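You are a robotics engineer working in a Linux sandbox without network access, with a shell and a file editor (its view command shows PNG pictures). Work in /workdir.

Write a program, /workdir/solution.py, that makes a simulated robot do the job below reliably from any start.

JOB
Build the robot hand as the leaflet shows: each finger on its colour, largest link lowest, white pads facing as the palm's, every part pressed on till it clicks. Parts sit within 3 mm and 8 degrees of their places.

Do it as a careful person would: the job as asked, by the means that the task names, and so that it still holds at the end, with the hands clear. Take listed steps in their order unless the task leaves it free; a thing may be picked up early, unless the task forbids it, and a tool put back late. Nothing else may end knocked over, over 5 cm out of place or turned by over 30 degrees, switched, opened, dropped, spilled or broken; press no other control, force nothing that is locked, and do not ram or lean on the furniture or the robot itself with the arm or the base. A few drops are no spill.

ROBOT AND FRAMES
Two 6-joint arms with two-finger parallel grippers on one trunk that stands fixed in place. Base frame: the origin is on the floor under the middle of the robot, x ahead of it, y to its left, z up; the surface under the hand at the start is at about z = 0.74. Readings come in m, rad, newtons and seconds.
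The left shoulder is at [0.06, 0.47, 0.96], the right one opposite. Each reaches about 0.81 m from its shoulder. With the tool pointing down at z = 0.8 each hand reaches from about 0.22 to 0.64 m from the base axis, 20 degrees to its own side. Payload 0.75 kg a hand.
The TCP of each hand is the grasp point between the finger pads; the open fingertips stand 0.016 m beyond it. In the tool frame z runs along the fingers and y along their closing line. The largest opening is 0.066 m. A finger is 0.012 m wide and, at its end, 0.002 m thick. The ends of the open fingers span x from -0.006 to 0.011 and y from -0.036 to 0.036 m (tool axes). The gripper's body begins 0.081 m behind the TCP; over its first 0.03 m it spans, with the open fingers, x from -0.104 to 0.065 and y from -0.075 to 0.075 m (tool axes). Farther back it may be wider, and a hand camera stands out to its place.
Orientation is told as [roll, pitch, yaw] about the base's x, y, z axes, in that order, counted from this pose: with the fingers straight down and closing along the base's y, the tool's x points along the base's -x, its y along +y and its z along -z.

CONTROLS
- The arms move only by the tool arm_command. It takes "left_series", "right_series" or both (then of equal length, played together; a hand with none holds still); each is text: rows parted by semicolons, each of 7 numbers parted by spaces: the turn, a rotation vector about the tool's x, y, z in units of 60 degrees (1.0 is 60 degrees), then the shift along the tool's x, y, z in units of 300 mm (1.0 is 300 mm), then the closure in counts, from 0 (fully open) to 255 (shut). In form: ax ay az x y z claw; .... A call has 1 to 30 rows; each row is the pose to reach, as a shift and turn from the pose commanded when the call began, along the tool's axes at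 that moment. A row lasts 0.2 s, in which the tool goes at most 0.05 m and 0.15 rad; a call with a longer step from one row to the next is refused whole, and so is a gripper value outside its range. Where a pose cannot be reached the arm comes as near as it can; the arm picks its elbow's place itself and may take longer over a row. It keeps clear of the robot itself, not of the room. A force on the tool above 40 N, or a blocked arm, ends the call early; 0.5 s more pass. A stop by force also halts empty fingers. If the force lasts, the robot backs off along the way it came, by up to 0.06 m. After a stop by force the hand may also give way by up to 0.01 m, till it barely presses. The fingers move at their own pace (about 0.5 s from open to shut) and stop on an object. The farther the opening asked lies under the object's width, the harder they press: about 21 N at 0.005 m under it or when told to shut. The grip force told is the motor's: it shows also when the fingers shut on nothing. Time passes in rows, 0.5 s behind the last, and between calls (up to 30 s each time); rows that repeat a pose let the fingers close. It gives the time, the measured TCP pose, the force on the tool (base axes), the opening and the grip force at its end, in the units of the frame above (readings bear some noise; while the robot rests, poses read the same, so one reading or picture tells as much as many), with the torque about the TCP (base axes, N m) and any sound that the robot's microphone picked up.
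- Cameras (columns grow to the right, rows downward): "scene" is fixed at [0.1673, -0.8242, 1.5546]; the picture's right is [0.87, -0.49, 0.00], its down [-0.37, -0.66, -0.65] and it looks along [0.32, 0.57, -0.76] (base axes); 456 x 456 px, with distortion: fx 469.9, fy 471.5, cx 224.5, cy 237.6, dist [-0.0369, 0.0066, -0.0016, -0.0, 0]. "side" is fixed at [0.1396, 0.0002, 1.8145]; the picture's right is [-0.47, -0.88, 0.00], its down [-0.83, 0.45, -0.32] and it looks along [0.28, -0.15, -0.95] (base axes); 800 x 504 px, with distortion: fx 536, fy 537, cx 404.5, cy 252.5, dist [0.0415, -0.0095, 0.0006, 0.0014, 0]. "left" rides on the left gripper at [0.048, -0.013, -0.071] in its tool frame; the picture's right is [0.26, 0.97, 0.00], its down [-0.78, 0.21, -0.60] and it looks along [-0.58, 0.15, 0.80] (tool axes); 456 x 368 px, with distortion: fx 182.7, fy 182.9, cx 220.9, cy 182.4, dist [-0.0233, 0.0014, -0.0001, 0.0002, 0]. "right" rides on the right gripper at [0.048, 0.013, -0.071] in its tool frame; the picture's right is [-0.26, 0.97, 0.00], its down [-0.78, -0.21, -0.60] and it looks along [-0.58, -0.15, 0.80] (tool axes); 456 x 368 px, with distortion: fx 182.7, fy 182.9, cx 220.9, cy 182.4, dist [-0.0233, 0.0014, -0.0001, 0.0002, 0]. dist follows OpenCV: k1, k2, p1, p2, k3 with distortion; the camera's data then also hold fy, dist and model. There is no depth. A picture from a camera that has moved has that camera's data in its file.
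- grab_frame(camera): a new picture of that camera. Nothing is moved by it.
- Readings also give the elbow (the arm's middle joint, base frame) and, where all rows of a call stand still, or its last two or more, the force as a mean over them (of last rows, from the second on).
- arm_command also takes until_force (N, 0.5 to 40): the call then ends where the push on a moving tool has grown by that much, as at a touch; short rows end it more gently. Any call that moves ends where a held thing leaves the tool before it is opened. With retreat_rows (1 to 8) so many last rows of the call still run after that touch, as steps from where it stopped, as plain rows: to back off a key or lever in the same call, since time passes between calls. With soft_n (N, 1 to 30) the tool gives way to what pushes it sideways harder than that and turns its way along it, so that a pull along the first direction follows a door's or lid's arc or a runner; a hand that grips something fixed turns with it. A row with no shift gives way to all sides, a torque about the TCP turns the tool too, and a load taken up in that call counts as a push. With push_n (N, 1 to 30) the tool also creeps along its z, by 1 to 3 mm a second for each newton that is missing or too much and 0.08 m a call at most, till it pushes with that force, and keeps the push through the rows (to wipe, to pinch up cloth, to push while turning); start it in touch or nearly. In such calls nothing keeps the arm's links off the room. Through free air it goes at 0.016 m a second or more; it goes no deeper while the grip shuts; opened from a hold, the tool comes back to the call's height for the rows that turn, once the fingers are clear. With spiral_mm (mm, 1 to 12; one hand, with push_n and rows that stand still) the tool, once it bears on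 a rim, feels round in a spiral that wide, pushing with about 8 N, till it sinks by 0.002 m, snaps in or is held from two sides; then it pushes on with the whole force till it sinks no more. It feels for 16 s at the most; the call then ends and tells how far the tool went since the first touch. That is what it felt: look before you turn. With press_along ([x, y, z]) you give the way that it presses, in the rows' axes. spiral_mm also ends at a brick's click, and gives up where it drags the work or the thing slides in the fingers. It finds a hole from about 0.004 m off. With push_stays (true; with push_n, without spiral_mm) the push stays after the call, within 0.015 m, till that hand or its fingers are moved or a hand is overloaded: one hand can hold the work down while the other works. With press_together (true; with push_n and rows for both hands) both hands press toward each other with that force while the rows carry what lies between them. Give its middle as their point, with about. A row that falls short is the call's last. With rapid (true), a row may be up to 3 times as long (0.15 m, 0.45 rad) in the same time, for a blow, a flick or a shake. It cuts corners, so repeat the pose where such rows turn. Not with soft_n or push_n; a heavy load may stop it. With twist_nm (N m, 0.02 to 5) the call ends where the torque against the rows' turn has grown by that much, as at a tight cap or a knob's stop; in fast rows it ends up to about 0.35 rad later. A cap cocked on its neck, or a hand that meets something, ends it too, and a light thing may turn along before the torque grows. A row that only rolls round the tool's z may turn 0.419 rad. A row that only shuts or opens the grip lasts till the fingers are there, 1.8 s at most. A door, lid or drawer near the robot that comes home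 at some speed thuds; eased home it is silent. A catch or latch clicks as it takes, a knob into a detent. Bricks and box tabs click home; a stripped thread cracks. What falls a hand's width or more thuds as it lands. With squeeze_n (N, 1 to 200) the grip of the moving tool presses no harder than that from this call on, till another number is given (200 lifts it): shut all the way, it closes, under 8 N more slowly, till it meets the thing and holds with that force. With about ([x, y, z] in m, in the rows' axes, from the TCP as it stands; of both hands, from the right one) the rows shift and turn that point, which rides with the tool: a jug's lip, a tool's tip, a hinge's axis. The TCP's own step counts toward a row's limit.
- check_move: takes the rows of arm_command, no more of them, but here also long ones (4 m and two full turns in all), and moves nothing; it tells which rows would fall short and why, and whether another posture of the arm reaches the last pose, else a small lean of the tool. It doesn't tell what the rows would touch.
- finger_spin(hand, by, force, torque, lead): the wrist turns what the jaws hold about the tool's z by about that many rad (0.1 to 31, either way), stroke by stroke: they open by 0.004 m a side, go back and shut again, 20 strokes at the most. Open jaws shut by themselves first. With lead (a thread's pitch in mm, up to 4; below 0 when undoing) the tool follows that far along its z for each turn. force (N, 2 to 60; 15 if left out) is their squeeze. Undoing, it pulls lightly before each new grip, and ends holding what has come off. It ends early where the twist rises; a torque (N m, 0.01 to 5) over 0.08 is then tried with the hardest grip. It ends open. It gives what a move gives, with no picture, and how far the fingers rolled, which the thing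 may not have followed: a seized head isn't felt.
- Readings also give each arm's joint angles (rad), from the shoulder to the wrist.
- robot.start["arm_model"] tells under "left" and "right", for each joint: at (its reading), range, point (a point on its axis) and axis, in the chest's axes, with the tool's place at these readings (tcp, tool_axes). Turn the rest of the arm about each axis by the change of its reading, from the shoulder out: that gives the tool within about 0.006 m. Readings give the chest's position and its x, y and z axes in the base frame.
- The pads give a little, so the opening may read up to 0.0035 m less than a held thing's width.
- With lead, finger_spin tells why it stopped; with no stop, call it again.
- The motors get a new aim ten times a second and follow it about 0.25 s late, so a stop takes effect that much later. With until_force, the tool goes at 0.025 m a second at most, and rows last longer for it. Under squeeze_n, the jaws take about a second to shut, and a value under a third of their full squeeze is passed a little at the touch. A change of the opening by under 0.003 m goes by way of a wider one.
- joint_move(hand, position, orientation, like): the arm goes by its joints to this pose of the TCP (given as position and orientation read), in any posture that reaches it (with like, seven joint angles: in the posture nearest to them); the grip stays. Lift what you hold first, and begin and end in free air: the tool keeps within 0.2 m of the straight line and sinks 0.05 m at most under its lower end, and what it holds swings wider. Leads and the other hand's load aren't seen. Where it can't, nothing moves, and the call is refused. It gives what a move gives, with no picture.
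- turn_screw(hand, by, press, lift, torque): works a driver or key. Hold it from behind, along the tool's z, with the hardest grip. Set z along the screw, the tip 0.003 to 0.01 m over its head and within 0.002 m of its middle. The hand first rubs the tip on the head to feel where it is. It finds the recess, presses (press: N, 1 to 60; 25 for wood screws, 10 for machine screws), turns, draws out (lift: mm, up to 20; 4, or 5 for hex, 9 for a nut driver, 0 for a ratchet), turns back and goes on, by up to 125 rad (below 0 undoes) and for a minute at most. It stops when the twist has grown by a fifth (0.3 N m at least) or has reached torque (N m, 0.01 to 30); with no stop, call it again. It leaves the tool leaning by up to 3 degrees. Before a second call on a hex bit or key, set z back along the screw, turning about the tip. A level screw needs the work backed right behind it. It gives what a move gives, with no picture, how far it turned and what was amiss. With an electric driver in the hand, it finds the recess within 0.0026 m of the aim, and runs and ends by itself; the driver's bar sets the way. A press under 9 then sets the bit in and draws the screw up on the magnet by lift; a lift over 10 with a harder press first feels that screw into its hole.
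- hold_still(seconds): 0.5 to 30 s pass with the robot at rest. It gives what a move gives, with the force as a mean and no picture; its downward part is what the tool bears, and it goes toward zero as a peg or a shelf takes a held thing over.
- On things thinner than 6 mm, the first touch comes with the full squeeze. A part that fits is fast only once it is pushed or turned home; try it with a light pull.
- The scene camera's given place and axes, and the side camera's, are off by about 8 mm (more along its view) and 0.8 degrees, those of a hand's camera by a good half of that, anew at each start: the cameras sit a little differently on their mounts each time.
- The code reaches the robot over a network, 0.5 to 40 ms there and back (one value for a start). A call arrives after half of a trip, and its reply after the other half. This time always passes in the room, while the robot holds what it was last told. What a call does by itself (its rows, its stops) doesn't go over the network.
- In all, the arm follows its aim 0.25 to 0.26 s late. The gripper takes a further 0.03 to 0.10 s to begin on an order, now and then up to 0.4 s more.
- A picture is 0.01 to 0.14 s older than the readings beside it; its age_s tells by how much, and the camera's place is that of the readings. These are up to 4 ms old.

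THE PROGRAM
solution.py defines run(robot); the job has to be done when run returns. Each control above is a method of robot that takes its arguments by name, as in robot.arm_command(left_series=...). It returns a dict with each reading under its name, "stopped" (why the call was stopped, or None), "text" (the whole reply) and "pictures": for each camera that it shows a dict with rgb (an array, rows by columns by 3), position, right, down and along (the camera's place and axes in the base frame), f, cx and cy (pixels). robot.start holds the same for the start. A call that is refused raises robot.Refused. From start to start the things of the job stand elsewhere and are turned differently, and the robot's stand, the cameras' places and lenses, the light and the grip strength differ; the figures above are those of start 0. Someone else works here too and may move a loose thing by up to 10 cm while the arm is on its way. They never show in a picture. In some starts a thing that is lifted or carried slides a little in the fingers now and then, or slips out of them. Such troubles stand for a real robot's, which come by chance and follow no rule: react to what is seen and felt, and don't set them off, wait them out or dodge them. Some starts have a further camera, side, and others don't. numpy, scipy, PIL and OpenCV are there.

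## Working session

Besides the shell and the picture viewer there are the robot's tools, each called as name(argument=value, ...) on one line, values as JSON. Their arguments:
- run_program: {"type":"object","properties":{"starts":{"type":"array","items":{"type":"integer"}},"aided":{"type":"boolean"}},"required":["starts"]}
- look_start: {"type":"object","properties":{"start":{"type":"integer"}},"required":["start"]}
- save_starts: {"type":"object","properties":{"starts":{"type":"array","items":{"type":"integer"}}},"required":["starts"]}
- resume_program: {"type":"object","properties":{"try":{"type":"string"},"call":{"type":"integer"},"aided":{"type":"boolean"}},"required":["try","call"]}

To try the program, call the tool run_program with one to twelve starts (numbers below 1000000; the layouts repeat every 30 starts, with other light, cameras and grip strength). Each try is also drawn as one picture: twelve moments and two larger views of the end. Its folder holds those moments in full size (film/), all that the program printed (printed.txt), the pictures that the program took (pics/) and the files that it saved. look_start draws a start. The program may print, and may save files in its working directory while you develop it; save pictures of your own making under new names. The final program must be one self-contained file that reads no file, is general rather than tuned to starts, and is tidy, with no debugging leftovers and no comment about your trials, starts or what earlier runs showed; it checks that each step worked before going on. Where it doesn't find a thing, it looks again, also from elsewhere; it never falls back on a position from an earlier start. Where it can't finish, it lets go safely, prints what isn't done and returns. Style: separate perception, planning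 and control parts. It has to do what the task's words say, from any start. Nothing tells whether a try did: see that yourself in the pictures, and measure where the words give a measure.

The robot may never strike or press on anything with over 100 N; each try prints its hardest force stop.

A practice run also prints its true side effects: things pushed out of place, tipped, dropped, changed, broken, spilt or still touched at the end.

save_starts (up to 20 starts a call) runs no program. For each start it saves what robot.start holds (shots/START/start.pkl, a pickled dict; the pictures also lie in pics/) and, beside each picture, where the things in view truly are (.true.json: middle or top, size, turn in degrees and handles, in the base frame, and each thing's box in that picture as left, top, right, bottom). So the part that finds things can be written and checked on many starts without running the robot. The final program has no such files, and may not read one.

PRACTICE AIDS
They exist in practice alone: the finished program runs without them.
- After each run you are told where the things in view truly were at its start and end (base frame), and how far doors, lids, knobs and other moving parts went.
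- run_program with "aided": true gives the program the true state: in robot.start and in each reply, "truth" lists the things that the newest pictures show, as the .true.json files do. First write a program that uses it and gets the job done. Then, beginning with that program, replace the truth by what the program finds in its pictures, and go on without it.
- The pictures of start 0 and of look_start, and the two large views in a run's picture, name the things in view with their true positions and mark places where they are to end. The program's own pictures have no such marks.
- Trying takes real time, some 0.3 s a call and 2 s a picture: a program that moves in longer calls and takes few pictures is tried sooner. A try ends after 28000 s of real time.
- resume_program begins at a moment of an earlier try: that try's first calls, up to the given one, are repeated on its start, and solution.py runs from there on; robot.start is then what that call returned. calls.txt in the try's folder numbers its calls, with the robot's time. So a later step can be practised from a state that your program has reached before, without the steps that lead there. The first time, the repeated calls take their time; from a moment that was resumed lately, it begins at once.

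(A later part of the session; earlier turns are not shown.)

```bash
cd /workdir && cat src/30_perception.py
```

```text
# ======================================================================================================================
# Perception
# ======================================================================================================================

CHROMA = np.array([[1, -0.5, -0.5], [-0.5, 1, -0.5], [-0.5, -0.5, 1], [0.5, 0.5, -1]], np.float32)
GAMMA = 1.5


def camera_of(picture):
    axes = np.column_stack([picture["right"], picture["down"], picture["along"]])
    return frame(picture["position"], Rotation.from_matrix(axes).as_matrix())


class View:
    """A white-balanced picture with its camera.

    shares tells how much of each pixel is of each stuff. Edges are sought in the signals, which are about linear in
    the light: signal 0 is the brightness, signals 1 to 4 are the colours.
    """

    def __init__(self, picture, camera):
        self.camera = camera
        self.focal = np.array([picture["f"], picture.get("fy", picture["f"])])
        self.middle = np.array([picture["cx"], picture["cy"]])
        self.distortion = np.array(picture.get("dist", np.zeros(5)), float)
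        image = picture["rgb"].astype(np.float32)
        plain = image[::3, ::3].reshape(-1, 3)
        plain = plain[(plain.min(1) > 45) & (plain.max(1) < 245)]
        image /= np.median(plain / plain.mean(1, keepdims=True), 0) * np.median(plain.mean(1))
        chroma = image @ CHROMA.T
        self.image, self.light, self.size = image, image.mean(2), np.array(image.shape[1::-1])
        self.signals = [image ** GAMMA @ weights for weights in (np.full(3, 1 / 3, np.float32), *CHROMA)]
        strength = np.clip((chroma.max(2) / np.maximum(image.max(2), 0.25) - 0.22) / 0.2, 0, 1)
        self.shares = {colour: strength * (chroma.argmax(2) == colour - 1) for colour in COLOURS}
        self.shares[DARK] = (1 - strength) * np.clip((0.62 - self.light) / 0.25, 0, 1)
        self.shares[WHITE] = 1 - strength - self.shares[DARK]

    @property
    def eye(self):
        return self.camera[:3, 3]

    def project(self, points):
        """Pixels of points in the base frame; points behind or far beside the camera land outside the picture."""
        local = (points - self.eye) @ self.camera[:3, :3]
        depth = np.maximum(local[..., 2], np.maximum(length(local[..., :2]) / 2.2, 1e-9))
        x, y = local[..., 0] / depth, local[..., 1] / depth
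        k1, k2, p1, p2, k3 = self.distortion
        r = x * x + y * y
        gain = 1 + r * (k1 + r * (k2 + r * k3))
        bent = [x * gain + 2 * p1 * x * y + p2 * (r + 2 * x * x), y * gain + p1 * (r + 2 * y * y) + 2 * p2 * x * y]
        return np.stack(bent, -1) * self.focal + self.middle

    def rays(self, pixels):
        matrix = np.array([[self.focal[0], 0, self.middle[0]], [0, self.focal[1], self.middle[1]], [0, 0, 1]])
        flat = cv2.undistortPoints(np.asarray(pixels, float).reshape(-1, 1, 2), matrix, self.distortion).reshape(-1, 2)
        return unit(np.column_stack([flat, np.ones(len(flat))])) @ self.camera[:3, :3].T

    def inside(self, pixels, margin=1):
        return ((pixels >= margin) & (pixels <= self.size - 1 - margin)).all(-1)

    def at_height(self, rays, height):
        return self.eye + rays * ((height - self.eye[2]) / np.minimum(rays[..., 2:], -0.05))

    def open_mask(self, bodies):
        """1 where none of these bodies can hide a part on the table."""
        columns, rows = np.meshgrid(*[np.arange(1.5, n, 4) for n in self.size])
        rays = self.rays(np.dstack([columns, rows]))
        distance, stuff = cast(bodies, self.eye, rays)
        hides = (stuff == UNKNOWN) | (self.eye[2] + rays[:, 2] * np.minimum(distance, 9) > TABLE + 0.02) & (stuff > 0)
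        mask = cv2.resize(1 - hides.reshape(rows.shape).astype(np.float32), None, fx=4, fy=4)
        return (mask[:self.size[1], :self.size[0]] > 0.9).astype(np.float32)


def sample(image, pixels, mode=cv2.INTER_LINEAR):
    """The image at a two-dimensional array of pixels; 0 outside."""
    return cv2.remap(image, pixels.astype(np.float32), None, mode)


# ---- Fitting a model to the edges in a picture -----------------------------------------------------------------------

def outline(view, shape, pose):
    """Points about 2.5 pixels apart on the silhouette and sharp edges of a body, with the edges' directions."""
    front = shape.planes[:, :3] @ apply(inverse(pose), view.eye) + shape.planes[:, 3] > 0
    one, other = front[shape.faces].T
    sharp = shape.planes[shape.faces, :3].prod(1).sum(1) < 0.3
    edges = apply(pose, shape.edges[(one != other) | (one & other & sharp)])
    ends = view.project(edges)
    counts = np.clip(np.round(length(ends[:, 0] - ends[:, 1]) / 2.5), 1, 60).astype(int)
    edge = np.repeat(np.arange(len(edges)), counts)
    share = (np.arange(len(edge)) - np.repeat(np.cumsum(counts) - counts, counts) + 0.5) / counts[edge]
    direction = edges[edge, 1] - edges[edge, 0]
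    return edges[edge, 0] + direction * share[:, None], direction


def expected_steps(stuff):
    """From the stuff met across each edge (six probes): the signal that steps there, the step's sign, and its worth."""
    before, after = stuff[:, 2], stuff[:, 3]
    signal, sign, worth = np.zeros(len(stuff), int), np.zeros(len(stuff)), np.zeros(len(stuff))
    coloured = [(side >= RED) & (side <= YELLOW) for side in (before, after)]
    is_before, is_after = stuff == before[:, None], stuff == after[:, None]
    even_before, even_after = is_before[:, :3].all(1), is_after[:, 3:].all(1)
    grey = even_before & even_after & ~coloured[0] & ~coloured[1] & (before != after)
    worth[grey] = 0.6
    sign[grey] = ((before == DARK) * 1.0 - (after == DARK))[grey]
    fold = is_before.all(1) & coloured[0]
    signal[fold], worth[fold] = before[fold], 0.3
    ends = coloured[0] & even_before & ~is_before[:, 3:].any(1)
    signal[ends], sign[ends], worth[ends] = before[ends], -1, 1
    begins = coloured[1] & even_after & ~is_after[:, :3].any(1)
    signal[begins], sign[begins], worth[begins] = after[begins], 1, 1
    worth[((stuff == METAL) | (stuff == UNKNOWN)).any(1)] = 0
    return signal, sign, worth


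def match_edges(view, bodies, others, reach):
    """Searches across the bodies' visible edges. Gives points, normals, offsets in pixels, worths and firmness."""
    points, directions = (np.vstack(part) for part in zip(*[outline(view, *body) for body in bodies]))
    seen = view.inside(view.project(points), 4)
    sight = points[seen] - view.eye
    seen[seen] = cast(bodies + others, view.eye, unit(sight))[0] > length(sight) - 3e-4
    if seen.sum() < 8:
        return None
    points, pixels = points[seen], view.project(points[seen])
    along = unit(view.project(points + directions[seen] * 1e-3) - pixels + 1e-15)
    normals = along[:, ::-1] * (-1, 1)
    probes = pixels[:, None] + normals[:, None] * np.array([-2.4, -1.4, -0.3, 0.3, 1.4, 2.4])[:, None]
    signal, sign, worth = expected_steps(cast(bodies + others, view.eye, view.rays(probes))[1].reshape(-1, 6))
    steps = np.arange(-reach - 1.5, reach + 1.51, 0.5)
    lines = pixels[:, None] + normals[:, None] * steps[:, None]
    profile = np.zeros(lines.shape[:2])
    for i in np.unique(signal):
        its = signal == i
        for beside in (-0.8, 0, 0.8):
            profile[its] += sample(view.signals[i], lines[its] + along[its, None] * beside, cv2.INTER_CUBIC) / 3
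    slope = profile[:, 4:] + profile[:, 3:-1] - profile[:, 1:-3] - profile[:, :-4]
    slope = np.where(sign[:, None] == 0, np.abs(slope), slope * sign[:, None])
    left, mid, right, steps = slope[:, :-2], slope[:, 1:-1], slope[:, 2:], steps[3:-3]
    peaks = mid * (mid >= left) * (mid > right)
    best = np.arange(len(points)), (peaks * np.exp(-0.5 * (steps / reach) ** 2)).argmax(1)
    bend = np.minimum(left[best] - 2 * mid[best] + right[best], -1e-9)
    offsets = steps[best[1]] + 0.25 * np.clip((left[best] - right[best]) / bend, -1, 1)
    return points, normals, offsets, worth, np.clip((peaks[best] - 0.03) / 0.1, 0, 1)


def fit(view, bodies, others, shift, turn, reach, axes=np.eye(3), pivot=None):
    """Moves the bodies as one till their edges meet the picture's; the other bodies only hide them.

    shift and turn tell how far off they may be along and about the axes, reach how many pixels that makes.
    Gives the motion, and the share of the visible edges that are met.
    """
    pivot = apply(bodies[0][1], bodies[0][0].centre) if pivot is None else pivot
    both = np.kron(np.eye(2), axes)
    prior = both @ np.diag(np.concatenate([shift * np.ones(3), turn * np.ones(3)]) ** -2.0) @ both.T
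    state, motion, share = np.zeros(6), np.eye(4), 0.0
    for reach in [r for r in (16, 12, 9, 6, 4, 3) if r <= reach] + [2, 2]:
        matches = match_edges(view, [(shape, motion @ pose) for shape, pose in bodies], others, reach)
        if matches is None:
            return np.eye(4), 0.0
        points, normals, offsets, worth, firmness = matches
        pixels = view.project(points)
        gain = ((view.project(points + 1e-6 * np.eye(3)[:, None]) - pixels) * normals).sum(2).T / 1e-6
        jacobian = np.column_stack([gain, np.cross(points - pivot - state[:3], gain)])
        step = np.zeros(6)
        for scale in reach / np.array([2, 3, 5, 5]):
            weights = worth * firmness / (1 + ((offsets - jacobian @ step) / scale) ** 2) ** 2 / (2 * scale) ** 2
            step = np.linalg.solve(jacobian.T @ (jacobian * weights[:, None]) + prior,
                                   jacobian.T @ (weights * offsets) - prior @ state)
        state += step
        motion = frame(pivot + state[:3], turned(state[3:])) @ frame(-pivot)
        share = (worth * firmness * (np.abs(offsets - jacobian @ step) < 1)).sum() / max(worth.sum(), 8)
    return motion, share


def best_fit(view, bodies, others, guesses, enough, **spread):
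    """Fits from one guess (a motion) after the other till one is good enough. Gives the best."""
    best = np.eye(4), -1.0
    for guess in guesses:
        motion, share = fit(view, [(shape, guess @ pose) for shape, pose in bodies], others, **spread)
        if share > best[1] + 0.02:
            best = motion @ guess, share
        if share >= enough:
            break
    return best


def shifts(distance):
    """Guesses for a body that stands where it is believed to, or this far beside."""
    return [frame(distance * way) for way in (0 * Z, X, -X, Y, -Y)]


def find_eye(picture, side, gap):
    """The hand camera's true pose in the tool frame, from the jaws in its picture, and how well they were met."""
    view = View(picture, nominal_eye(side))
    motion, share = best_fit(view, [(jaws_shape(round(gap * 1000, 1), DARK), np.eye(4))], [], shifts(0.004), 1.0,
                             shift=0.005, turn=0.004, reach=12)
    return inverse(motion) @ view.camera, share


# ---- The palm and the leaflet ----------------------------------------------------------------------------------------

def socket_rows(view):
    """Pixels of four spots that lie like the palm's red, green, blue and yellow patches, the likeliest first."""
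    patches = np.array(list(SOCKETS.values())) / 1000
    spots = []
    for colour, height in zip(SOCKETS, patches[:, 1]):
        _, _, sizes, pixels = cv2.connectedComponentsWithStats((view.shares[colour] > 0.5).astype(np.uint8))
        pixels = pixels[1:][sizes[1:, cv2.CC_STAT_AREA] > 25]
        if not len(pixels):
            return []
        spots.append(list(zip(pixels, view.at_height(view.rays(pixels), TABLE + height)[:, :2])))
    rows = []
    for red, green, blue in itertools.product(*spots[:3]):
        span = (blue[1] - red[1]) / (patches[2, 0] - patches[0, 0])
        bend = length((red[1] + blue[1]) / 2 - green[1])
        if 0.7 < length(span) < 1.4 and bend < 0.012:
            yellow = min(spots[3], key=lambda spot: length(green[1] + span * patches[3, 0] - spot[1]))
            miss = length(green[1] + span * patches[3, 0] - yellow[1])
            if miss < 0.035:
                pose = frame((*green[1], TABLE), turned(Z * heading(span)))
                rows.append((bend + miss / 3, pose, np.array([red[0], green[0], blue[0], yellow[0]])))
    return [row[1:] for row in sorted(rows, key=lambda row: row[0])]


def find_palm(view, jaws):
    """The bare palm's pose as this camera has it, be the camera some degrees off; or None."""
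    patches = np.array([(x, 0, z) for x, z in SOCKETS.values()]) / 1000
    best, best_share = None, 0.55
    for guess, pixels in socket_rows(view)[:4]:
        def posed(x):
            return guess @ frame(x[:3], turned(x[3:]))

        def misses(x):
            return np.concatenate([(view.project(apply(posed(x), patches)) - pixels).ravel() / 2, x[3:5] / 0.05])

        pose = posed(least_squares(misses, np.zeros(6)).x)
        motion, share = fit(view, [(palm_shape(), pose)], [jaws], shift=0.015, turn=0.08, reach=9)
        if share > best_share:
            best, best_share = motion @ pose, share
    return best


def find_assembly(view, assembly, hand, point, distance=0.007):
    """The motion that takes the palm and its parts to where this view has them, and the share of their edges met."""
    return best_fit(view, assembly, hand, shifts(distance), 0.85, shift=distance, turn=2 * distance, reach=9,
                    pivot=point)


def find_leaflet(views, palm):
    """The leaflet's pose, by its white rim against the table, from (view, open mask) pairs; or None."""
    half, up = LEAFLET_WIDTH / 2, np.array([np.sin(LEAFLET_LEAN), 0, np.cos(LEAFLET_LEAN)])
    foot, flank = np.linspace(-half + 0.01, half - 0.01, 16)[:, None] * Y, np.linspace(0.01, 0.15, 6)[:, None] * up
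    rim = np.vstack([foot, flank + half * Y, flank - half * Y])
    inward = np.vstack([np.tile(up, (len(foot), 1)), np.tile(-Y, (len(flank), 1)), np.tile(Y, (len(flank), 1))])
    images = [(view, view.light * mask) for view, mask in views]

    def contrast(places, turn, width):
        pairs = np.vstack([rim + inward * width, rim - inward * width]) @ turned(Z * turn).T
        total = np.zeros(len(places))
        for view, image in images:
            inner, outer = np.split(sample(image, view.project(places[:, None] + pairs)), 2, axis=1)
            step = np.clip((inner - outer) / (outer + 1e-6), -0.1, 0.25)
            total += (step * (outer > 0.6) * (inner > 0.3)).sum(1)
        return total

    place, turn, score = palm[:3, 3] + 0.25 * X, 0.0, 0.0
    for width, xs, ys, turns in ((0.014, 0.18, 0.45, 0.45), (0.007, 0.02, 0.03, 0.06), (0.004, 0.008, 0.012, 0.025)):
        places = np.mgrid[-xs:xs:width, -ys:ys:1.5 * width, 0:1].reshape(3, -1).T + place
        scores = [(contrast(places, a, width), a) for a in turn + np.arange(-turns, turns + 1e-6, width * 4)]
        score, turn = max(scores, key=lambda pair: pair[0].max())
        place = places[score.argmax()]
    return frame(place, turned(Z * turn)) if score.max() > 4 else None


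# ---- Loose parts -----------------------------------------------------------------------------------------------------

CELL, TEMPLATE_CELLS, SHIFT_CELLS = 0.002, 19, 7
TURN_STEPS, SLOPE_STEP, RANGE_STEP = 24, 7.5 * DEGREE, 0.35
SIGHT_HEIGHT, SIGHT_RANGE, LYING_ODDS = 0.02, 0.56, 0.92
PAINTS = {RED: (1.03, 0.35, 0.3), GREEN: (0.28, 0.74, 0.35), BLUE: (0.33, 0.57, 1.08), YELLOW: (1.27, 1.03, 0.22)}
# Paint and grey of each stuff, on a flank and on top; the table's grey is 1.
SHADES = {RED: ((0.53, 0.07), (0.9, 0.12)), DARK: ((0.02, 0.27), (0.04, 0.36)), WHITE: ((0, 0.74), (0.05, 1.0)),
          METAL: ((0.22, 0.45), (0, 1.3))}


def window(eye, point, cells):
    """A square of points round this one, four to a cell, that faces the eye and stands upright in its sight."""
    along = unit(point - eye)
    across = unit(np.cross(along, Z) - 1e-9 * Y)
    steps = (np.arange(4 * cells + 2) - 2 * cells - 0.5) * CELL / 2
    return point + steps[None, :, None] * across + steps[:, None, None] * np.cross(along, across)


def to_cells(image):
    return cv2.resize(image.astype(np.float32), None, fx=0.5, fy=0.5, interpolation=cv2.INTER_AREA)


def drawn(kind, pose, eye, points):
    """How a part would look in a window. For each point: paint, grey less the table's, and nearness to the part."""
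    shape, rays = part_shape(kind, RED), unit(points - eye).reshape(-1, 3)
    centre = apply(pose, shape.centre)
    depth, stuff = shape.cast(pose, eye, rays)
    look = np.zeros((len(rays), 3), np.float32)
    if centre[2] < TABLE + 0.035:
        ground = eye + rays * (TABLE - eye[2]) / np.minimum(rays[:, 2:], -0.05)
        look[:, 1] = -0.38 * np.exp(-(length((ground - centre)[:, :2]) / (kind.width / 1000)) ** 2)
    hit = stuff > 0
    surface = eye + rays[hit] * depth[hit, None]
    up = shape.normals(apply(inverse(pose), surface)) @ pose[2, :3]
    if kind is FINGERTIP:
        look[hit, 1] = 0.4 * up + 24 * (surface[:, 2] - centre[2]) - 0.24
    else:
        shades = np.array([SHADES.get(made_of, SHADES[RED]) for made_of in range(UNKNOWN)])
        flank, top = shades[stuff[hit]].swapaxes(0, 1)
        look[hit, :2] = flank + up[:, None] * (top - flank) - (0, 1)
    look[hit, 2] = 1
    look = look.reshape(points.shape)
    look[..., 2] = cv2.dilate(look[..., 2], cv2.getStructuringElement(cv2.MORPH_ELLIPSE, (19, 19)))
    return cv2.GaussianBlur(look, (0, 0), 4 * length(centre - eye))


def seen(view, mask, colour, points):
    """What the picture has in a window. For each point: paint, grey less the table's, and how much it counts."""
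    pixels = view.project(points).astype(np.float32)
    image, weight = sample(view.image, pixels, cv2.INTER_CUBIC), sample(mask, pixels)
    foreign = sum(sample(view.shares[other], pixels) for other in COLOURS if other != colour)
    plain = weight * sample(view.shares[WHITE], pixels) > 0.8
    image /= np.percentile(image[plain].mean(1), 65) if plain.sum() > 200 else 1
    if colour == WHITE:
        return np.dstack([0.6 * foreign, (image.mean(2) - 1) * (1 - foreign), weight])
    amounts = image @ np.linalg.pinv([PAINTS[colour], np.ones(3)]) - (0, 1)
    return np.dstack([amounts * (1 - foreign[..., None]), weight * (1 - 0.7 * foreign)])


def explained(evidence, look):
    """By how much a look brings down the squared error of the evidence."""
    return (evidence[..., 2:] * look[..., :2] * (2 * evidence[..., :2] - look[..., :2])).sum()


def likeness(evidence, look):
    """How alike evidence and look are round the part, a slope of the light apart: 1 at best."""
    root = np.sqrt(evidence[..., 2] * look[..., 2]).reshape(-1, 1)
    slopes = np.column_stack([np.ones(len(root)), np.indices(look.shape[:2]).reshape(2, -1).T]) * root
    both = np.dstack([evidence[..., :2], look[..., :2]]).reshape(-1, 4) * root
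    found, due = np.split(both - slopes @ np.linalg.lstsq(slopes, both, rcond=None)[0], 2, axis=1)
    spread = max(np.sqrt((found ** 2).sum() * (due ** 2).sum()), 0.7 * (due ** 2).sum(), 1e-9)
    return (found * due).sum() / spread * np.sqrt((root ** 2).sum() / look[..., 2].sum())


@functools.cache
def templates(kind, rest, slope_step, range_step):
    """A resting part as drawn for each turn step, seen along x and downward at this slope and range."""
    along = np.sin(slope_step * SLOPE_STEP) * X - np.cos(slope_step * SLOPE_STEP) * Z
    point = Z * (TABLE + SIGHT_HEIGHT)
    eye = point - along * np.exp(range_step * RANGE_STEP)
    looks = []
    for step in range(1 if kind is FINGERTIP and rest == 0 else TURN_STEPS):
        rotation = turned(Z * step * 2 * np.pi / TURN_STEPS) @ RESTS[rest]
        height = apply(resting(kind, rotation, point), part_shape(kind, RED).centre)[2]
        pose = resting(kind, rotation, point + along * (height - point[2]) / along[2])
        looks.append(to_cells(drawn(kind, pose, eye, window(eye, point, TEMPLATE_CELLS))))
    return np.array(looks, np.float16).reshape(len(looks), -1, 3)


def seeds(view, mask):
    """Places on the table where a colour, or a white spot, stands out, as (colour, point) pairs."""
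    cell = 0.004
    steps = np.arange(-SIGHT_RANGE, SIGHT_RANGE, cell, dtype=np.float32)
    points = np.dstack([*np.meshgrid(steps + view.eye[0], steps + view.eye[1]),
                        np.full((len(steps),) * 2, TABLE + SIGHT_HEIGHT)])
    pixels, sight = view.project(points).astype(np.float32), points - view.eye
    distance = length(sight)
    usable = (sample(mask, pixels) > 0.9) & (distance < SIGHT_RANGE) & (sight[..., 2] < -0.4 * distance)

    def blurred(image, width):
        return cv2.GaussianBlur(image, (0, 0), width / cell)

    maps = {colour: blurred(sample(view.shares[colour] * mask, pixels), 0.009) - 0.15 for colour in COLOURS}
    light = sample(view.light, pixels)
    grey = usable * sample(view.shares[WHITE], pixels) + 1e-6
    around = blurred(light * grey, 0.018) / blurred(grey, 0.018)
    maps[WHITE] = blurred(grey * (light / (around + 1e-6) - 1), 0.005) - 0.06
    return [(colour, point) for colour, peaks in maps.items()
            for point in points[usable & (peaks > 0) & (peaks == cv2.dilate(peaks, np.ones((5, 5))))]]


def rests_of(colour):
    return range(2 if colour == WHITE else len(RESTS))


def recognise(view, mask, colour, point, rests):
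    """The part that best explains the picture near the point, and how much it explains."""
    cells = to_cells(seen(view, mask, colour, window(view.eye, point, TEMPLATE_CELLS + SHIFT_CELLS)))
    size = 2 * TEMPLATE_CELLS + 1
    shifted = np.lib.stride_tricks.sliding_window_view(cells, (size, size), (0, 1))
    shifted = np.moveaxis(shifted, 2, 0).reshape(3, -1, size * size)
    paint, grey = shifted[:2] * shifted[2]
    sight = point - view.eye
    slope, distance = round(np.arccos(-unit(sight)[2]) / SLOPE_STEP), round(np.log(length(sight)) / RANGE_STEP)
    found = []
    for kind in [FINGERTIP] if colour == WHITE else LINKS:
        for rest in rests:
            looks = templates(kind, rest, slope, distance).astype(np.float32)
            its_paint, its_grey = looks[..., :2].T.copy()
            gains = 2 * (paint @ its_paint + grey @ its_grey) - shifted[2] @ (its_paint ** 2 + its_grey ** 2)
            gains *= 1 if rest == 0 else LYING_ODDS
            shift, step = np.unravel_index(gains.argmax(), gains.shape)
            found.append((gains.max(), kind, rest, shift, step, looks[step], gains.max(0)))
    gain, kind, rest, shift, step, look, by_turn = max(found, key=lambda match: match[0])
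    rotation = turned(Z * (heading(sight) + step * 2 * np.pi / TURN_STEPS)) @ RESTS[rest]
    height = apply(resting(kind, rotation, point), part_shape(kind, RED).centre)[2]
    aim = to_cells(window(view.eye, point, SHIFT_CELLS)).reshape(-1, 3)[shift]
    part = Part(kind, colour, resting(kind, rotation, view.at_height(unit(aim - view.eye), height)))
    part.weight = likeness(*[cells.reshape(size, size, 3) for cells in (shifted[:, shift].T, look)])
    if kind is not FINGERTIP and rest == 0:
        part.votes = np.roll(by_turn, 1 - step).reshape(4, -1)[:, :3].max(1) - gain
    return gain, part


def free_share(view, mask, part):
    return sample(mask, view.project(apply(part.pose, part.shape.corners))[None]).mean()


def find_parts(view, mask, places, lying_within):
    """The loose parts that the view shows at these seeds. Their weights tell how good a look it gives of them."""
    matches = [recognise(view, mask, colour, point, [0]) for colour, point in places]
    for i, (colour, point) in enumerate(places):
        if matches[i][1].weight < 0.88 and length(point - view.eye) < lying_within:
            matches[i] = recognise(view, mask, colour, point, rests_of(colour))
    parts = []
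    for _, part in sorted(matches, key=lambda match: -match[0]):
        if part.weight > 0.68 and all(length((part.centre - other.centre)[:2]) > 0.022 for other in parts):
            parts.append(part)
    for part in parts:
        part.weight = part.weight ** 4 * (0.1 + free_share(view, mask, part) ** 6) / length(part.centre - view.eye) ** 2
        part.votes *= min(part.weight / 20, 1)
    return parts


def quarter_turned(pose, quarters):
    return pose @ frame(rotation=turned(Z * quarters * np.pi / 2))


def fit_resting(view, shape, pose, others, guesses=(np.eye(4),)):
    """Fits a part on the table from near by. Gives its pose and the share of its edges that are met."""
    motion, share = best_fit(view, [(shape, pose)], others, guesses, 0.6, shift=(0.004, 0.004, 0.002),
                             turn=(0.005, 0.005, 0.12), reach=4)
    return motion @ pose, share


def weigh(view, mask, part, options):
    """How much of the picture round a part each option explains; an option is a kind and a pose."""
    points = window(view.eye, part.centre, TEMPLATE_CELLS + 3)
    evidence = seen(view, mask, part.colour, points)
    return np.array([explained(evidence, drawn(kind, pose, view.eye, points)) / 4 for kind, pose in options])


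def examine(view, mask, part, others):
    """Fits a part from near by, in the quarter turn that all looks so far speak for. Gives the share of edges met."""
    fits = [fit_resting(view, part.shape, part.pose, others, shifts(0.005))]
    if part.upright and part.kind is not FINGERTIP:
        fits += [fit_resting(view, part.shape, quarter_turned(fits[0][0], turn), others) for turn in (1, 2, 3)]
        gains = weigh(view, mask, part, [(part.kind, pose) for pose, _ in fits])
        note("examine", str(part), part.votes, gains - gains.max(), np.array([100 * f[1] for f in fits]))
        votes = np.maximum(part.votes, -50) + np.maximum(gains - gains.max(), -40)
        fits, part.votes = fits[votes.argmax():], np.roll(votes - votes.max(), -votes.argmax())
    part.pose, share = fits[0]
    return share


def identify(looks, part):
    """Settles what a part is and how it rests, from close looks: (view, open mask, other bodies) triples."""
    options = [recognise(view, mask, part.colour, part.centre, [rest])[1]
               for view, mask, _ in looks for rest in rests_of(part.colour)]
    totals = 0
    for view, mask, others in looks:
        fits = [(option.kind, fit_resting(view, *option.body, others, shifts(0.004))[0]) for option in options]
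        totals = totals + weigh(view, mask, part, fits) * [1 if option.upright else 0.98 for option in options]
    note("identify", [o.kind.name[:2] for o in options], totals)
    part.kind, part.pose = fits[totals.argmax()]
    part.votes, part.doubtful, part.studied = np.zeros(4), False, True
    for view, mask, others in looks:
        examine(view, mask, part, others)


# ---- The part in the hand --------------------------------------------------------------------------------------------

SHRINK = 0.0012     # so much farther off than it is does a held part seem, for its rounded edges


def slides(tool, pose):
    """Ways in which a held part may have moved since it had this pose, the smallest first."""
    pinch, (x, y, z) = apply(tool, PINCH), tool[:3, :3].T
    face = max([*pose[:3, :3].T, *-pose[:3, :3].T], key=lambda normal: normal @ y)
    squared = turned_about(pinch, np.cross(face, y))
    ways = itertools.product((0, 1, -1, 2, -2), (0, 1, -1), (0, 1, -1, 2))
    return [np.eye(4)] + [frame(0.006 * (across * x + along * z)) @ turned_about(pinch, 0.25 * swing * y) @ squared
                          for swing, across, along in sorted(ways, key=length)]


def find_in_hand(view, jaws, body, others, askew):
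    """The pose of the part between the jaws, and the share of its edges that are met."""
    (shape, pose), tool, wobble = body, jaws[1], 0.1 if askew else 0.02
    motion, share = best_fit(view, [body], [jaws] + others, slides(tool, pose), 0.75, shift=(0.003, 0.0007, 0.003),
                             turn=(wobble, 0.05, wobble), reach=6, axes=tool[:3, :3], pivot=apply(tool, PINCH))
    return frame(SHRINK * unit(view.eye - apply(pose, shape.centre))) @ motion @ pose, share
```

```bash
cd /workdir && cat src/35_bench.py src/50_control.py src/90_debug.py
```

```text
# ---- What is known of the bench --------------------------------------------------------------------------------------

class Bench:
    """The palm, the leaflet, and the parts: those that are loose and those that are seated."""

    def __init__(self, palm, leaflet):
        self.palm, self.leaflet = palm, leaflet
        self.loose, self.seated = [], []
        self.tumbled = False
        cells = np.mgrid[TABLE_FROM[0] + 0.06:TABLE_TO[0] - 0.05:0.05, TABLE_FROM[1] + 0.03:0.3:0.05, 0.02:1]
        self.cells = apply(palm, cells.reshape(3, -1).T)
        self.sighted = np.zeros(len(self.cells), bool)

    @property
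    def assembly(self):
        return [(palm_shape(), self.palm)] + [part.body for part in self.seated]

    @property
    def fixtures(self):
        return self.assembly + ([] if self.leaflet is None else [(leaflet_shape(), self.leaflet)])

    def bodies(self, but=None):
        return self.fixtures + [part.body for part in self.loose if part is not but]

    def move_palm(self, palm):
        for part in self.seated:
            part.pose = palm @ inverse(self.palm) @ part.pose
        self.palm = palm

    def on_table(self, points, margin=0.0):
        local = apply(inverse(self.palm), points)[..., :2]
        return ((local > TABLE_FROM + margin) & (local < TABLE_TO - margin)).all(-1)

    def candidates(self, kind, colour):
        """The loose parts that could go on this seat, the best seen first."""
        parts = [part for part in self.loose if part.kind is kind and part.colour in (colour, WHITE)]
        return sorted(parts, key=lambda part: -part.weight)[:len(self.open_seats(kind)) if kind is FINGERTIP else 1]

    def open_seats(self, kind):
        """The colours of the fingers that still lack this kind of part, in the order in which they are built."""
        taken = [seat_of(self.palm, colour, kind) for colour in (YELLOW, BLUE, GREEN, RED)]
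        return [colour for colour, seat in zip((YELLOW, BLUE, GREEN, RED), taken)
                if all(length((part.pose - seat)[:3, 3]) > 0.015 for part in self.seated)]

    def fingers_for(self, part):
        return [colour for colour in self.open_seats(part.kind) if part.colour in (colour, WHITE)]

    def wanted(self):
        """The loose parts that have a seat waiting."""
        return [part for part in self.loose
                if any(part in self.candidates(part.kind, colour) for colour in self.fingers_for(part))]

    def complete(self, weight):
        """Whether every part that is still needed has been seen at least this well."""
        return all(sum(part.weight > weight for part in self.candidates(kind, colour))
                   >= (len(self.open_seats(kind)) if kind is FINGERTIP else 1)
                   for kind in LAYERS for colour in self.open_seats(kind))

    def observe(self, view, hand):
        """Brings the loose parts up to date with a view; hand is the bodies at the camera. Gives the open mask."""
        mask = view.open_mask(hand + self.fixtures)
        places = [(colour, point) for colour, point in seeds(view, mask) if self.on_table(point)]
        due = [part for part in self.loose
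               if length(part.centre - view.eye) < 0.33 and free_share(view, mask, part) > 0.95]
        places += [(part.colour, part.centre) for part in due
                   if all(colour != part.colour or length(point - part.centre) > 0.015 for colour, point in places)]
        found = find_parts(view, mask, places, 0.36 if self.tumbled else 0)
        for known in due:
            sight = known.centre - view.eye
            covered = cast([part.body for part in found], view.eye, unit(sight)[None])[0][0] < length(sight) - 0.03
            if not covered and all(length((part.centre - known.centre)[:2]) > 0.025 for part in found):
                note("gone", str(known), 1000 * known.centre, known.weight)
                self.loose.remove(known)
        for part in found:
            self.merge(part, 0.018 + 0.03 * length(part.centre - view.eye))
        self.sighted |= (sample(mask, view.project(self.cells)[None])[0] > 0.9) & (length(self.cells - view.eye) < 0.42)
        return mask

    def merge(self, part, reach):
        def apart(other):
            return length((part.centre - other.centre)[:2]) - 0.01 * (str(other) == str(part))

        part.doubtful = self.tumbled
        known = min(self.loose, key=apart, default=None)
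        if known is None or apart(known) > reach:
            self.loose.append(part)
            return
        better, turn = part.weight > min(0.8 * known.weight, 12), heading(part.pose[:3, 0] @ known.pose[:3, :3])
        quarters = round(turn / (np.pi / 2))
        if (str(known) == str(part) and known.upright and part.upright and apart(known) < 0.008
                and (part.kind is FINGERTIP or abs(turn - quarters * np.pi / 2) < 25 * DEGREE)):
            votes = known.votes + np.roll(part.votes, quarters)
            if better:
                known.pose, known.weight = quarter_turned(part.pose, -quarters), part.weight
            best = votes.argmax()
            known.pose, known.votes = quarter_turned(known.pose, best), np.roll(votes - votes[best], -best)
        elif known.studied and known.colour == part.colour and length((part.centre - known.centre)[:2]) < 0.012:
            known.weight = max(known.weight, part.weight)
        elif better:
            vars(known).update(vars(part))
# ======================================================================================================================
# Control
# ======================================================================================================================

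# The joints are soft. Each sags under the hand's weight (rad per m of lever), and trails its command by its play.
STIFFNESS = np.array([50.0, 250.0, 170.0, 40.0, 120.0, 20.0])      # N m per rad
SAG = np.array([0, 0.042, 0.029, 0.04, 0.02, 0])
PLAY = np.array([0.0025, 0.0025, 0.0036, 0.001, 0.0024, 0.002])
PLAY_BY_LEVER = np.array([0, 0.024, 0.015, 0.06, 0.04, 0])
FAST, SLOW, GENTLE = 0.046, 0.02, 0.006     # metres per row
PRESSES, FLATTEN = (7, 11, 15, 19, 23, 27), 14      # newtons


class Mishap(Exception):
    """A move was cut short, or did not get where it should."""


def torques(side, joints, point, force):
    """What a force on a point of the tool frame does to each joint."""
    elbow, wrist, tool, axes = arm_frames(side, joints)
    levers = apply(tool, point) - np.array([SHOULDERS[side]] * 2 + [elbow] + [wrist] * 3)
    return (axes * np.cross(levers, force)).sum(1)


class Arm:
    """One arm. Its postures and poses are the true ones: the readings with the joints' zero errors put right."""

    def __init__(self, robot, side):
        self.robot, self.side = robot, side
        self.errors, self.eye = np.zeros(6), nominal_eye(side)
        self.mount, self.mount_share = self.eye, 0.0
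        self.bias, self.trend = np.zeros(6), np.zeros(6)
        self.opening, self.clicked = OPEN_GAP, False
        self.part, self.grasp, self.held = None, None, None     # what it holds, how, and that pose in the tool frame
        self.take(robot.start)
        self.command = self.reading

    def read(self, pose):
        return backward(self.side, pose, UPPER_ARM + FOREARM - 1e-5)

    def call(self, control, **arguments):
        try:
            reply = control(**arguments)
        except self.robot.Refused as refusal:
            raise Mishap(refusal) from refusal
        self.take(reply)
        return reply

    def take(self, reply):
        self.gap, self.force = reply[f"{self.side}_finger_gap"], np.array(reply[f"{self.side}_ft_force"])
        rotation = Rotation.from_euler("xyz", reply[f"{self.side}_orientation"]).as_matrix() @ DOWN
        self.reading = self.read(frame(reply[f"{self.side}_position"], rotation))

    @property
    def joints(self):
        return self.reading + self.errors

    @property
    def tool(self):
        return forward(self.side, self.joints)

    @property
    def jaws(self):
        return jaws_shape(round(self.gap * 1000, 1)), self.tool

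    @property
    def bodies(self):
        return [self.jaws] + ([(self.part.shape, self.tool @ self.held)] if self.part else [])

    def picture(self):
        picture = self.robot.grab_frame(camera=self.side)["pictures"][self.side]
        self.reading = self.read(camera_of(picture) @ inverse(nominal_eye(self.side)))
        note_picture(self, picture)
        return picture

    def view(self):
        picture = self.picture()
        return View(picture, self.tool @ self.eye)

    def synchronise(self):
        """Gives the arm an absolute command, a little over where it is, for the relative rows to start from."""
        pose = raised(forward(self.side, self.reading), 0.01)
        orientation = Rotation.from_matrix(pose[:3, :3] @ DOWN).as_euler("xyz").tolist()
        self.call(self.robot.joint_move, hand=self.side, position=pose[:3, 3].tolist(), orientation=orientation,
                  like=np.insert(self.reading, 2, 0).tolist())
        self.command = self.read(pose)

    def send(self, commands, pace, rest=1):
        """Plays joint commands as rows of even length, at the present opening, and listens for a click."""
        commands = densified(np.vstack([self.command, commands]), 0.05)
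        poses = np.array([forward(self.side, command) for command in commands])
        turns = [length(turn_of(b[:3, :3] @ a[:3, :3].T)) for a, b in zip(poses, poses[1:])]
        steps = np.maximum(length(np.diff(poses[:, :3, 3], axis=0)) / pace, np.array(turns) / min(5 * pace, 0.135))
        along = np.concatenate([[0], np.cumsum(steps + 1e-9)])
        marks = np.append(np.linspace(0, along[-1], int(along[-1]) + 2)[1:], [along[-1]] * rest)
        rows = np.column_stack([np.interp(marks, along, joint) for joint in commands.T])
        claw = round(255 * (1 - self.opening / OPEN_GAP))
        for chunk in np.array_split(rows, (len(rows) + 29) // 30):
            shifts = [inverse(forward(self.side, self.command)) @ forward(self.side, row) for row in chunk]
            numbers = [(*turn_of(shift[:3, :3]) / (60 * DEGREE), *shift[:3, 3] / 0.3) for shift in shifts]
            series = ";".join(" ".join(f"{x:.6f}" for x in row) + f" {claw}" for row in numbers)
            reply = self.call(self.robot.arm_command, **{f"{self.side}_series": series})
            self.command = chunk[-1]
            note_move(self, len(chunk), reply)
            self.clicked |= "snap" in reply["text"] or "click" in reply["text"]
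            if reply["stopped"]:
                self.command, self.trend = self.reading, np.zeros(6)
                raise Mishap(reply["stopped"])

    def command_for(self, joints):
        """The command under which the joints come to rest in this posture, if they keep their present trend."""
        levers = torques(self.side, joints, -Z * HAND / 2, -Z)
        return joints - self.errors + self.bias - SAG * levers + self.trend * (PLAY + PLAY_BY_LEVER * np.abs(levers))

    def follow(self, path, pace=FAST, free=True):
        """Goes through the postures, taking up each joint's play where it turns round.

        What a move through free air misses its end by is made up for in the next ones.
        """
        commands, last = [], self.joints
        for before, joints in zip([last, *path], path):
            moves = np.abs(joints - last) > 0.001
            self.trend, last = np.where(moves, np.sign(joints - last), self.trend), np.where(moves, joints, last)
            commands += [self.command_for(before), self.command_for(joints)]
        self.send(commands, pace)
        note_goal(self, path[-1], free)
        if free:
            self.bias = self.bias + 0.8 * np.clip(path[-1] - self.joints, -0.02, 0.02)

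    def move(self, pose, pace=SLOW, free=True):
        self.follow(straight(self.side, self.tool, pose), pace, free)

    def miss(self, pose, point=PINCH):
        return apply(self.tool, point) - apply(pose, point)

    def come_down(self, pose, within, point=PINCH):
        """Comes down on the pose from above, again if this point of the tool frame ends farther beside it than that."""
        for _ in range(3):
            self.move(raised(pose, 0.011))
            self.move(pose, GENTLE)
            if length(self.miss(pose, point)[:2]) < within:
                return
        if length(self.miss(pose, point)) > 0.005:
            raise Mishap("the arm does not get to its pose")

    def press(self, force, sink=0.0):
        """Changes the command so that the tool, once it has sunk by so much, pushes straight down with this force."""
        lack = torques(self.side, self.joints, PINCH, self.force - force * Z) / STIFFNESS
        self.send([self.command + lack + self.read(raised(self.tool, -sink)) - self.joints], GENTLE, rest=2)

    def press_on(self, goal):
        """Lowers the held part over its peg and presses ever harder. Whether it clicked; it gives up on the rim."""
        foot, self.clicked = self.held[:3, 3], False
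        self.come_down(raised(goal, PEG + 0.005), 0.0012, foot)
        note_state(self, "above", goal, foot)
        self.move(raised(goal, 0.005), GENTLE, free=False)
        note_state(self, "on peg", goal, foot)
        lowest = self.miss(goal, foot)
        for force in PRESSES:
            self.press(force, np.clip(lowest[2], 0, 0.003))
            note_state(self, f"press {force} {self.clicked}", goal, foot)
            miss = self.miss(goal, foot)
            if self.clicked:
                self.press(FLATTEN)
                note_state(self, "flatten", goal, foot)
                return True
            if length(miss[:2]) > 0.006 or miss[2] < -0.007:
                break
            if miss[2] < lowest[2] - 0.001:
                lowest = miss
            elif miss[2] > (0.0045 if force > 16 else 0.007) or length((miss - lowest)[:2]) > 0.002 and miss[2] > 0.003:
                break
        return False

    def relax(self):
        """Takes off all push."""
        self.trend = np.zeros(6)
        self.send([self.command_for(self.joints)], SLOW)

    def set_jaws(self, opening):
        self.opening = min(opening, OPEN_GAP)
        self.send([self.command], SLOW)


# ---- development logging ----
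import pickle, time, traceback
np.set_printoptions(linewidth=220, suppress=True, precision=1)
_LOG = open('log.txt', 'w', buffering=1); _DATA = open('data.pkl', 'wb'); _T0 = time.time(); _S = dict(t=0, n=0, pic=0, truth={})
def note(*a):
    print('%4.0f %5.1f c%d p%d' % (time.time() - _T0, _S['t'], _S['n'], _S['pic']), *[('%.2f' % x if isinstance(x, float) else x) for x in a], file=_LOG)
def _dump(*a): pickle.dump(a, _DATA); _DATA.flush()
def note_picture(arm, picture):
    job = _S['job']; b = job.bench; _S['pic'] += 1
    pic = dict(picture); pic['rgb'] = cv2.imencode('.png', picture['rgb'])[1]
    pp = lambda L: [(p.kind.name, p.colour, p.pose, p.weight, p.votes) for p in L]
    _dump('pic', _S['pic'], arm.side, pic, arm.reading, arm.errors, arm.eye, arm.gap, arm.part and (arm.part.kind.name, arm.part.colour, arm.held),
          b and (b.palm, b.leaflet, pp(b.loose), pp(b.seated)), _S['last'].get('truth'))
def note_move(arm, n, r):
    extra = [l for l in r['text'].split('\n') if l.strip() and not l.startswith(('left_', 'right_', 'chest', 'time_s', 'left joints', 'right joints', 'stops so far'))]
    if extra: note('  reply', extra)
    _dump('move', _S['n'], arm.side, arm.command, arm.reading, arm.trend, arm.bias, r[arm.side + '_ft_force'], r[arm.side + '_wrist_torque'], arm.gap, n, extra)
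def note_goal(arm, q, free):
    _dump('goal', _S['n'], arm.side, q - arm.errors, arm.reading, free)
def note_state(arm, tag, goal, foot):
    note('  ', tag, 1000 * arm.miss(goal, foot), np.degrees(turn_of(arm.tool[:3, :3] @ goal[:3, :3].T)), 'F', arm.force)
def note_step(job, part, step):
    g = step.grasp; R = g.tool[:3, :3] @ DOWN
    note('STEP', str(part), g.side, 'final' if step.final else 'relay', 'cost %.1f' % step.cost, 'face %.0f tilt %.0f h %.0f' % (np.degrees(heading(R[:, 1])) - 90, np.degrees(np.arctan2(-R[2, 0], R[2, 2])), 1000 * apply(g.tool, PINCH)[2]), 1000 * part.centre, '' if g.square else 'ASKEW %s' % g.tool[:3, 1].round(2).tolist(), 'upright' if part.upright else 'LYING', part.votes)
def note_bench(job, tag):
    b = job.bench
    note('BENCH', tag, 'leaflet', None if b.leaflet is None else (1000 * b.leaflet[:2, 3], round(np.degrees(heading(b.leaflet[:3, 0])))), '; '.join('%s %s w%.0f' % (p, (1000 * p.centre[:2]).round(), p.weight) for p in b.loose))
def note_in_hand(arm, pose, share):
    h = inverse(arm.tool) @ pose; c = arm.part.shape.centre
    note('in hand', float(share), 1000 * (apply(h, c) - apply(arm.held, c)), np.degrees(turn_of(h[:3, :3] @ arm.held[:3, :3].T)), 'gap %.1f' % (1000 * arm.gap))
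def note_calibration(job, palm):
    r = collections.defaultdict(list)
    for s in job.sightings:
        a = job.arms[s.side]; r[s.side].append(1000 * length(apply(forward(s.side, s.reading + a.errors) @ a.eye @ s.palm, s.point) - apply(palm, s.point)))
    note('calibrated', *['%s n%d med %.1f max %.1f %s' % (k[0], len(v), np.median(v), max(v), np.degrees(job.arms[k].errors)) for k, v in r.items()], 1000 * palm[:3, 3])
class _Spy:
    def __init__(s, robot): s._r = robot
    def __getattr__(s, k):
        v = getattr(s._r, k)
        if k in ('start', 'Refused'): return v
        def f(**kw):
            if _S['n'] > 900: raise RuntimeError('call cap')
            r = v(**kw); _S['n'] += 1; _S['t'] = r.get('time_s', _S['t']); _S['last'] = r
            return r
        return f
_run, _init = run, Job.__init__
def _init2(self, robot): _S['job'] = self; _init(self, robot)
Job.__init__ = _init2
def run(robot):
    try: _run(_Spy(robot))
    except Exception: note(traceback.format_exc()); print(traceback.format_exc()[-600:])
    note('END cpu %.0f' % time.process_time())
```

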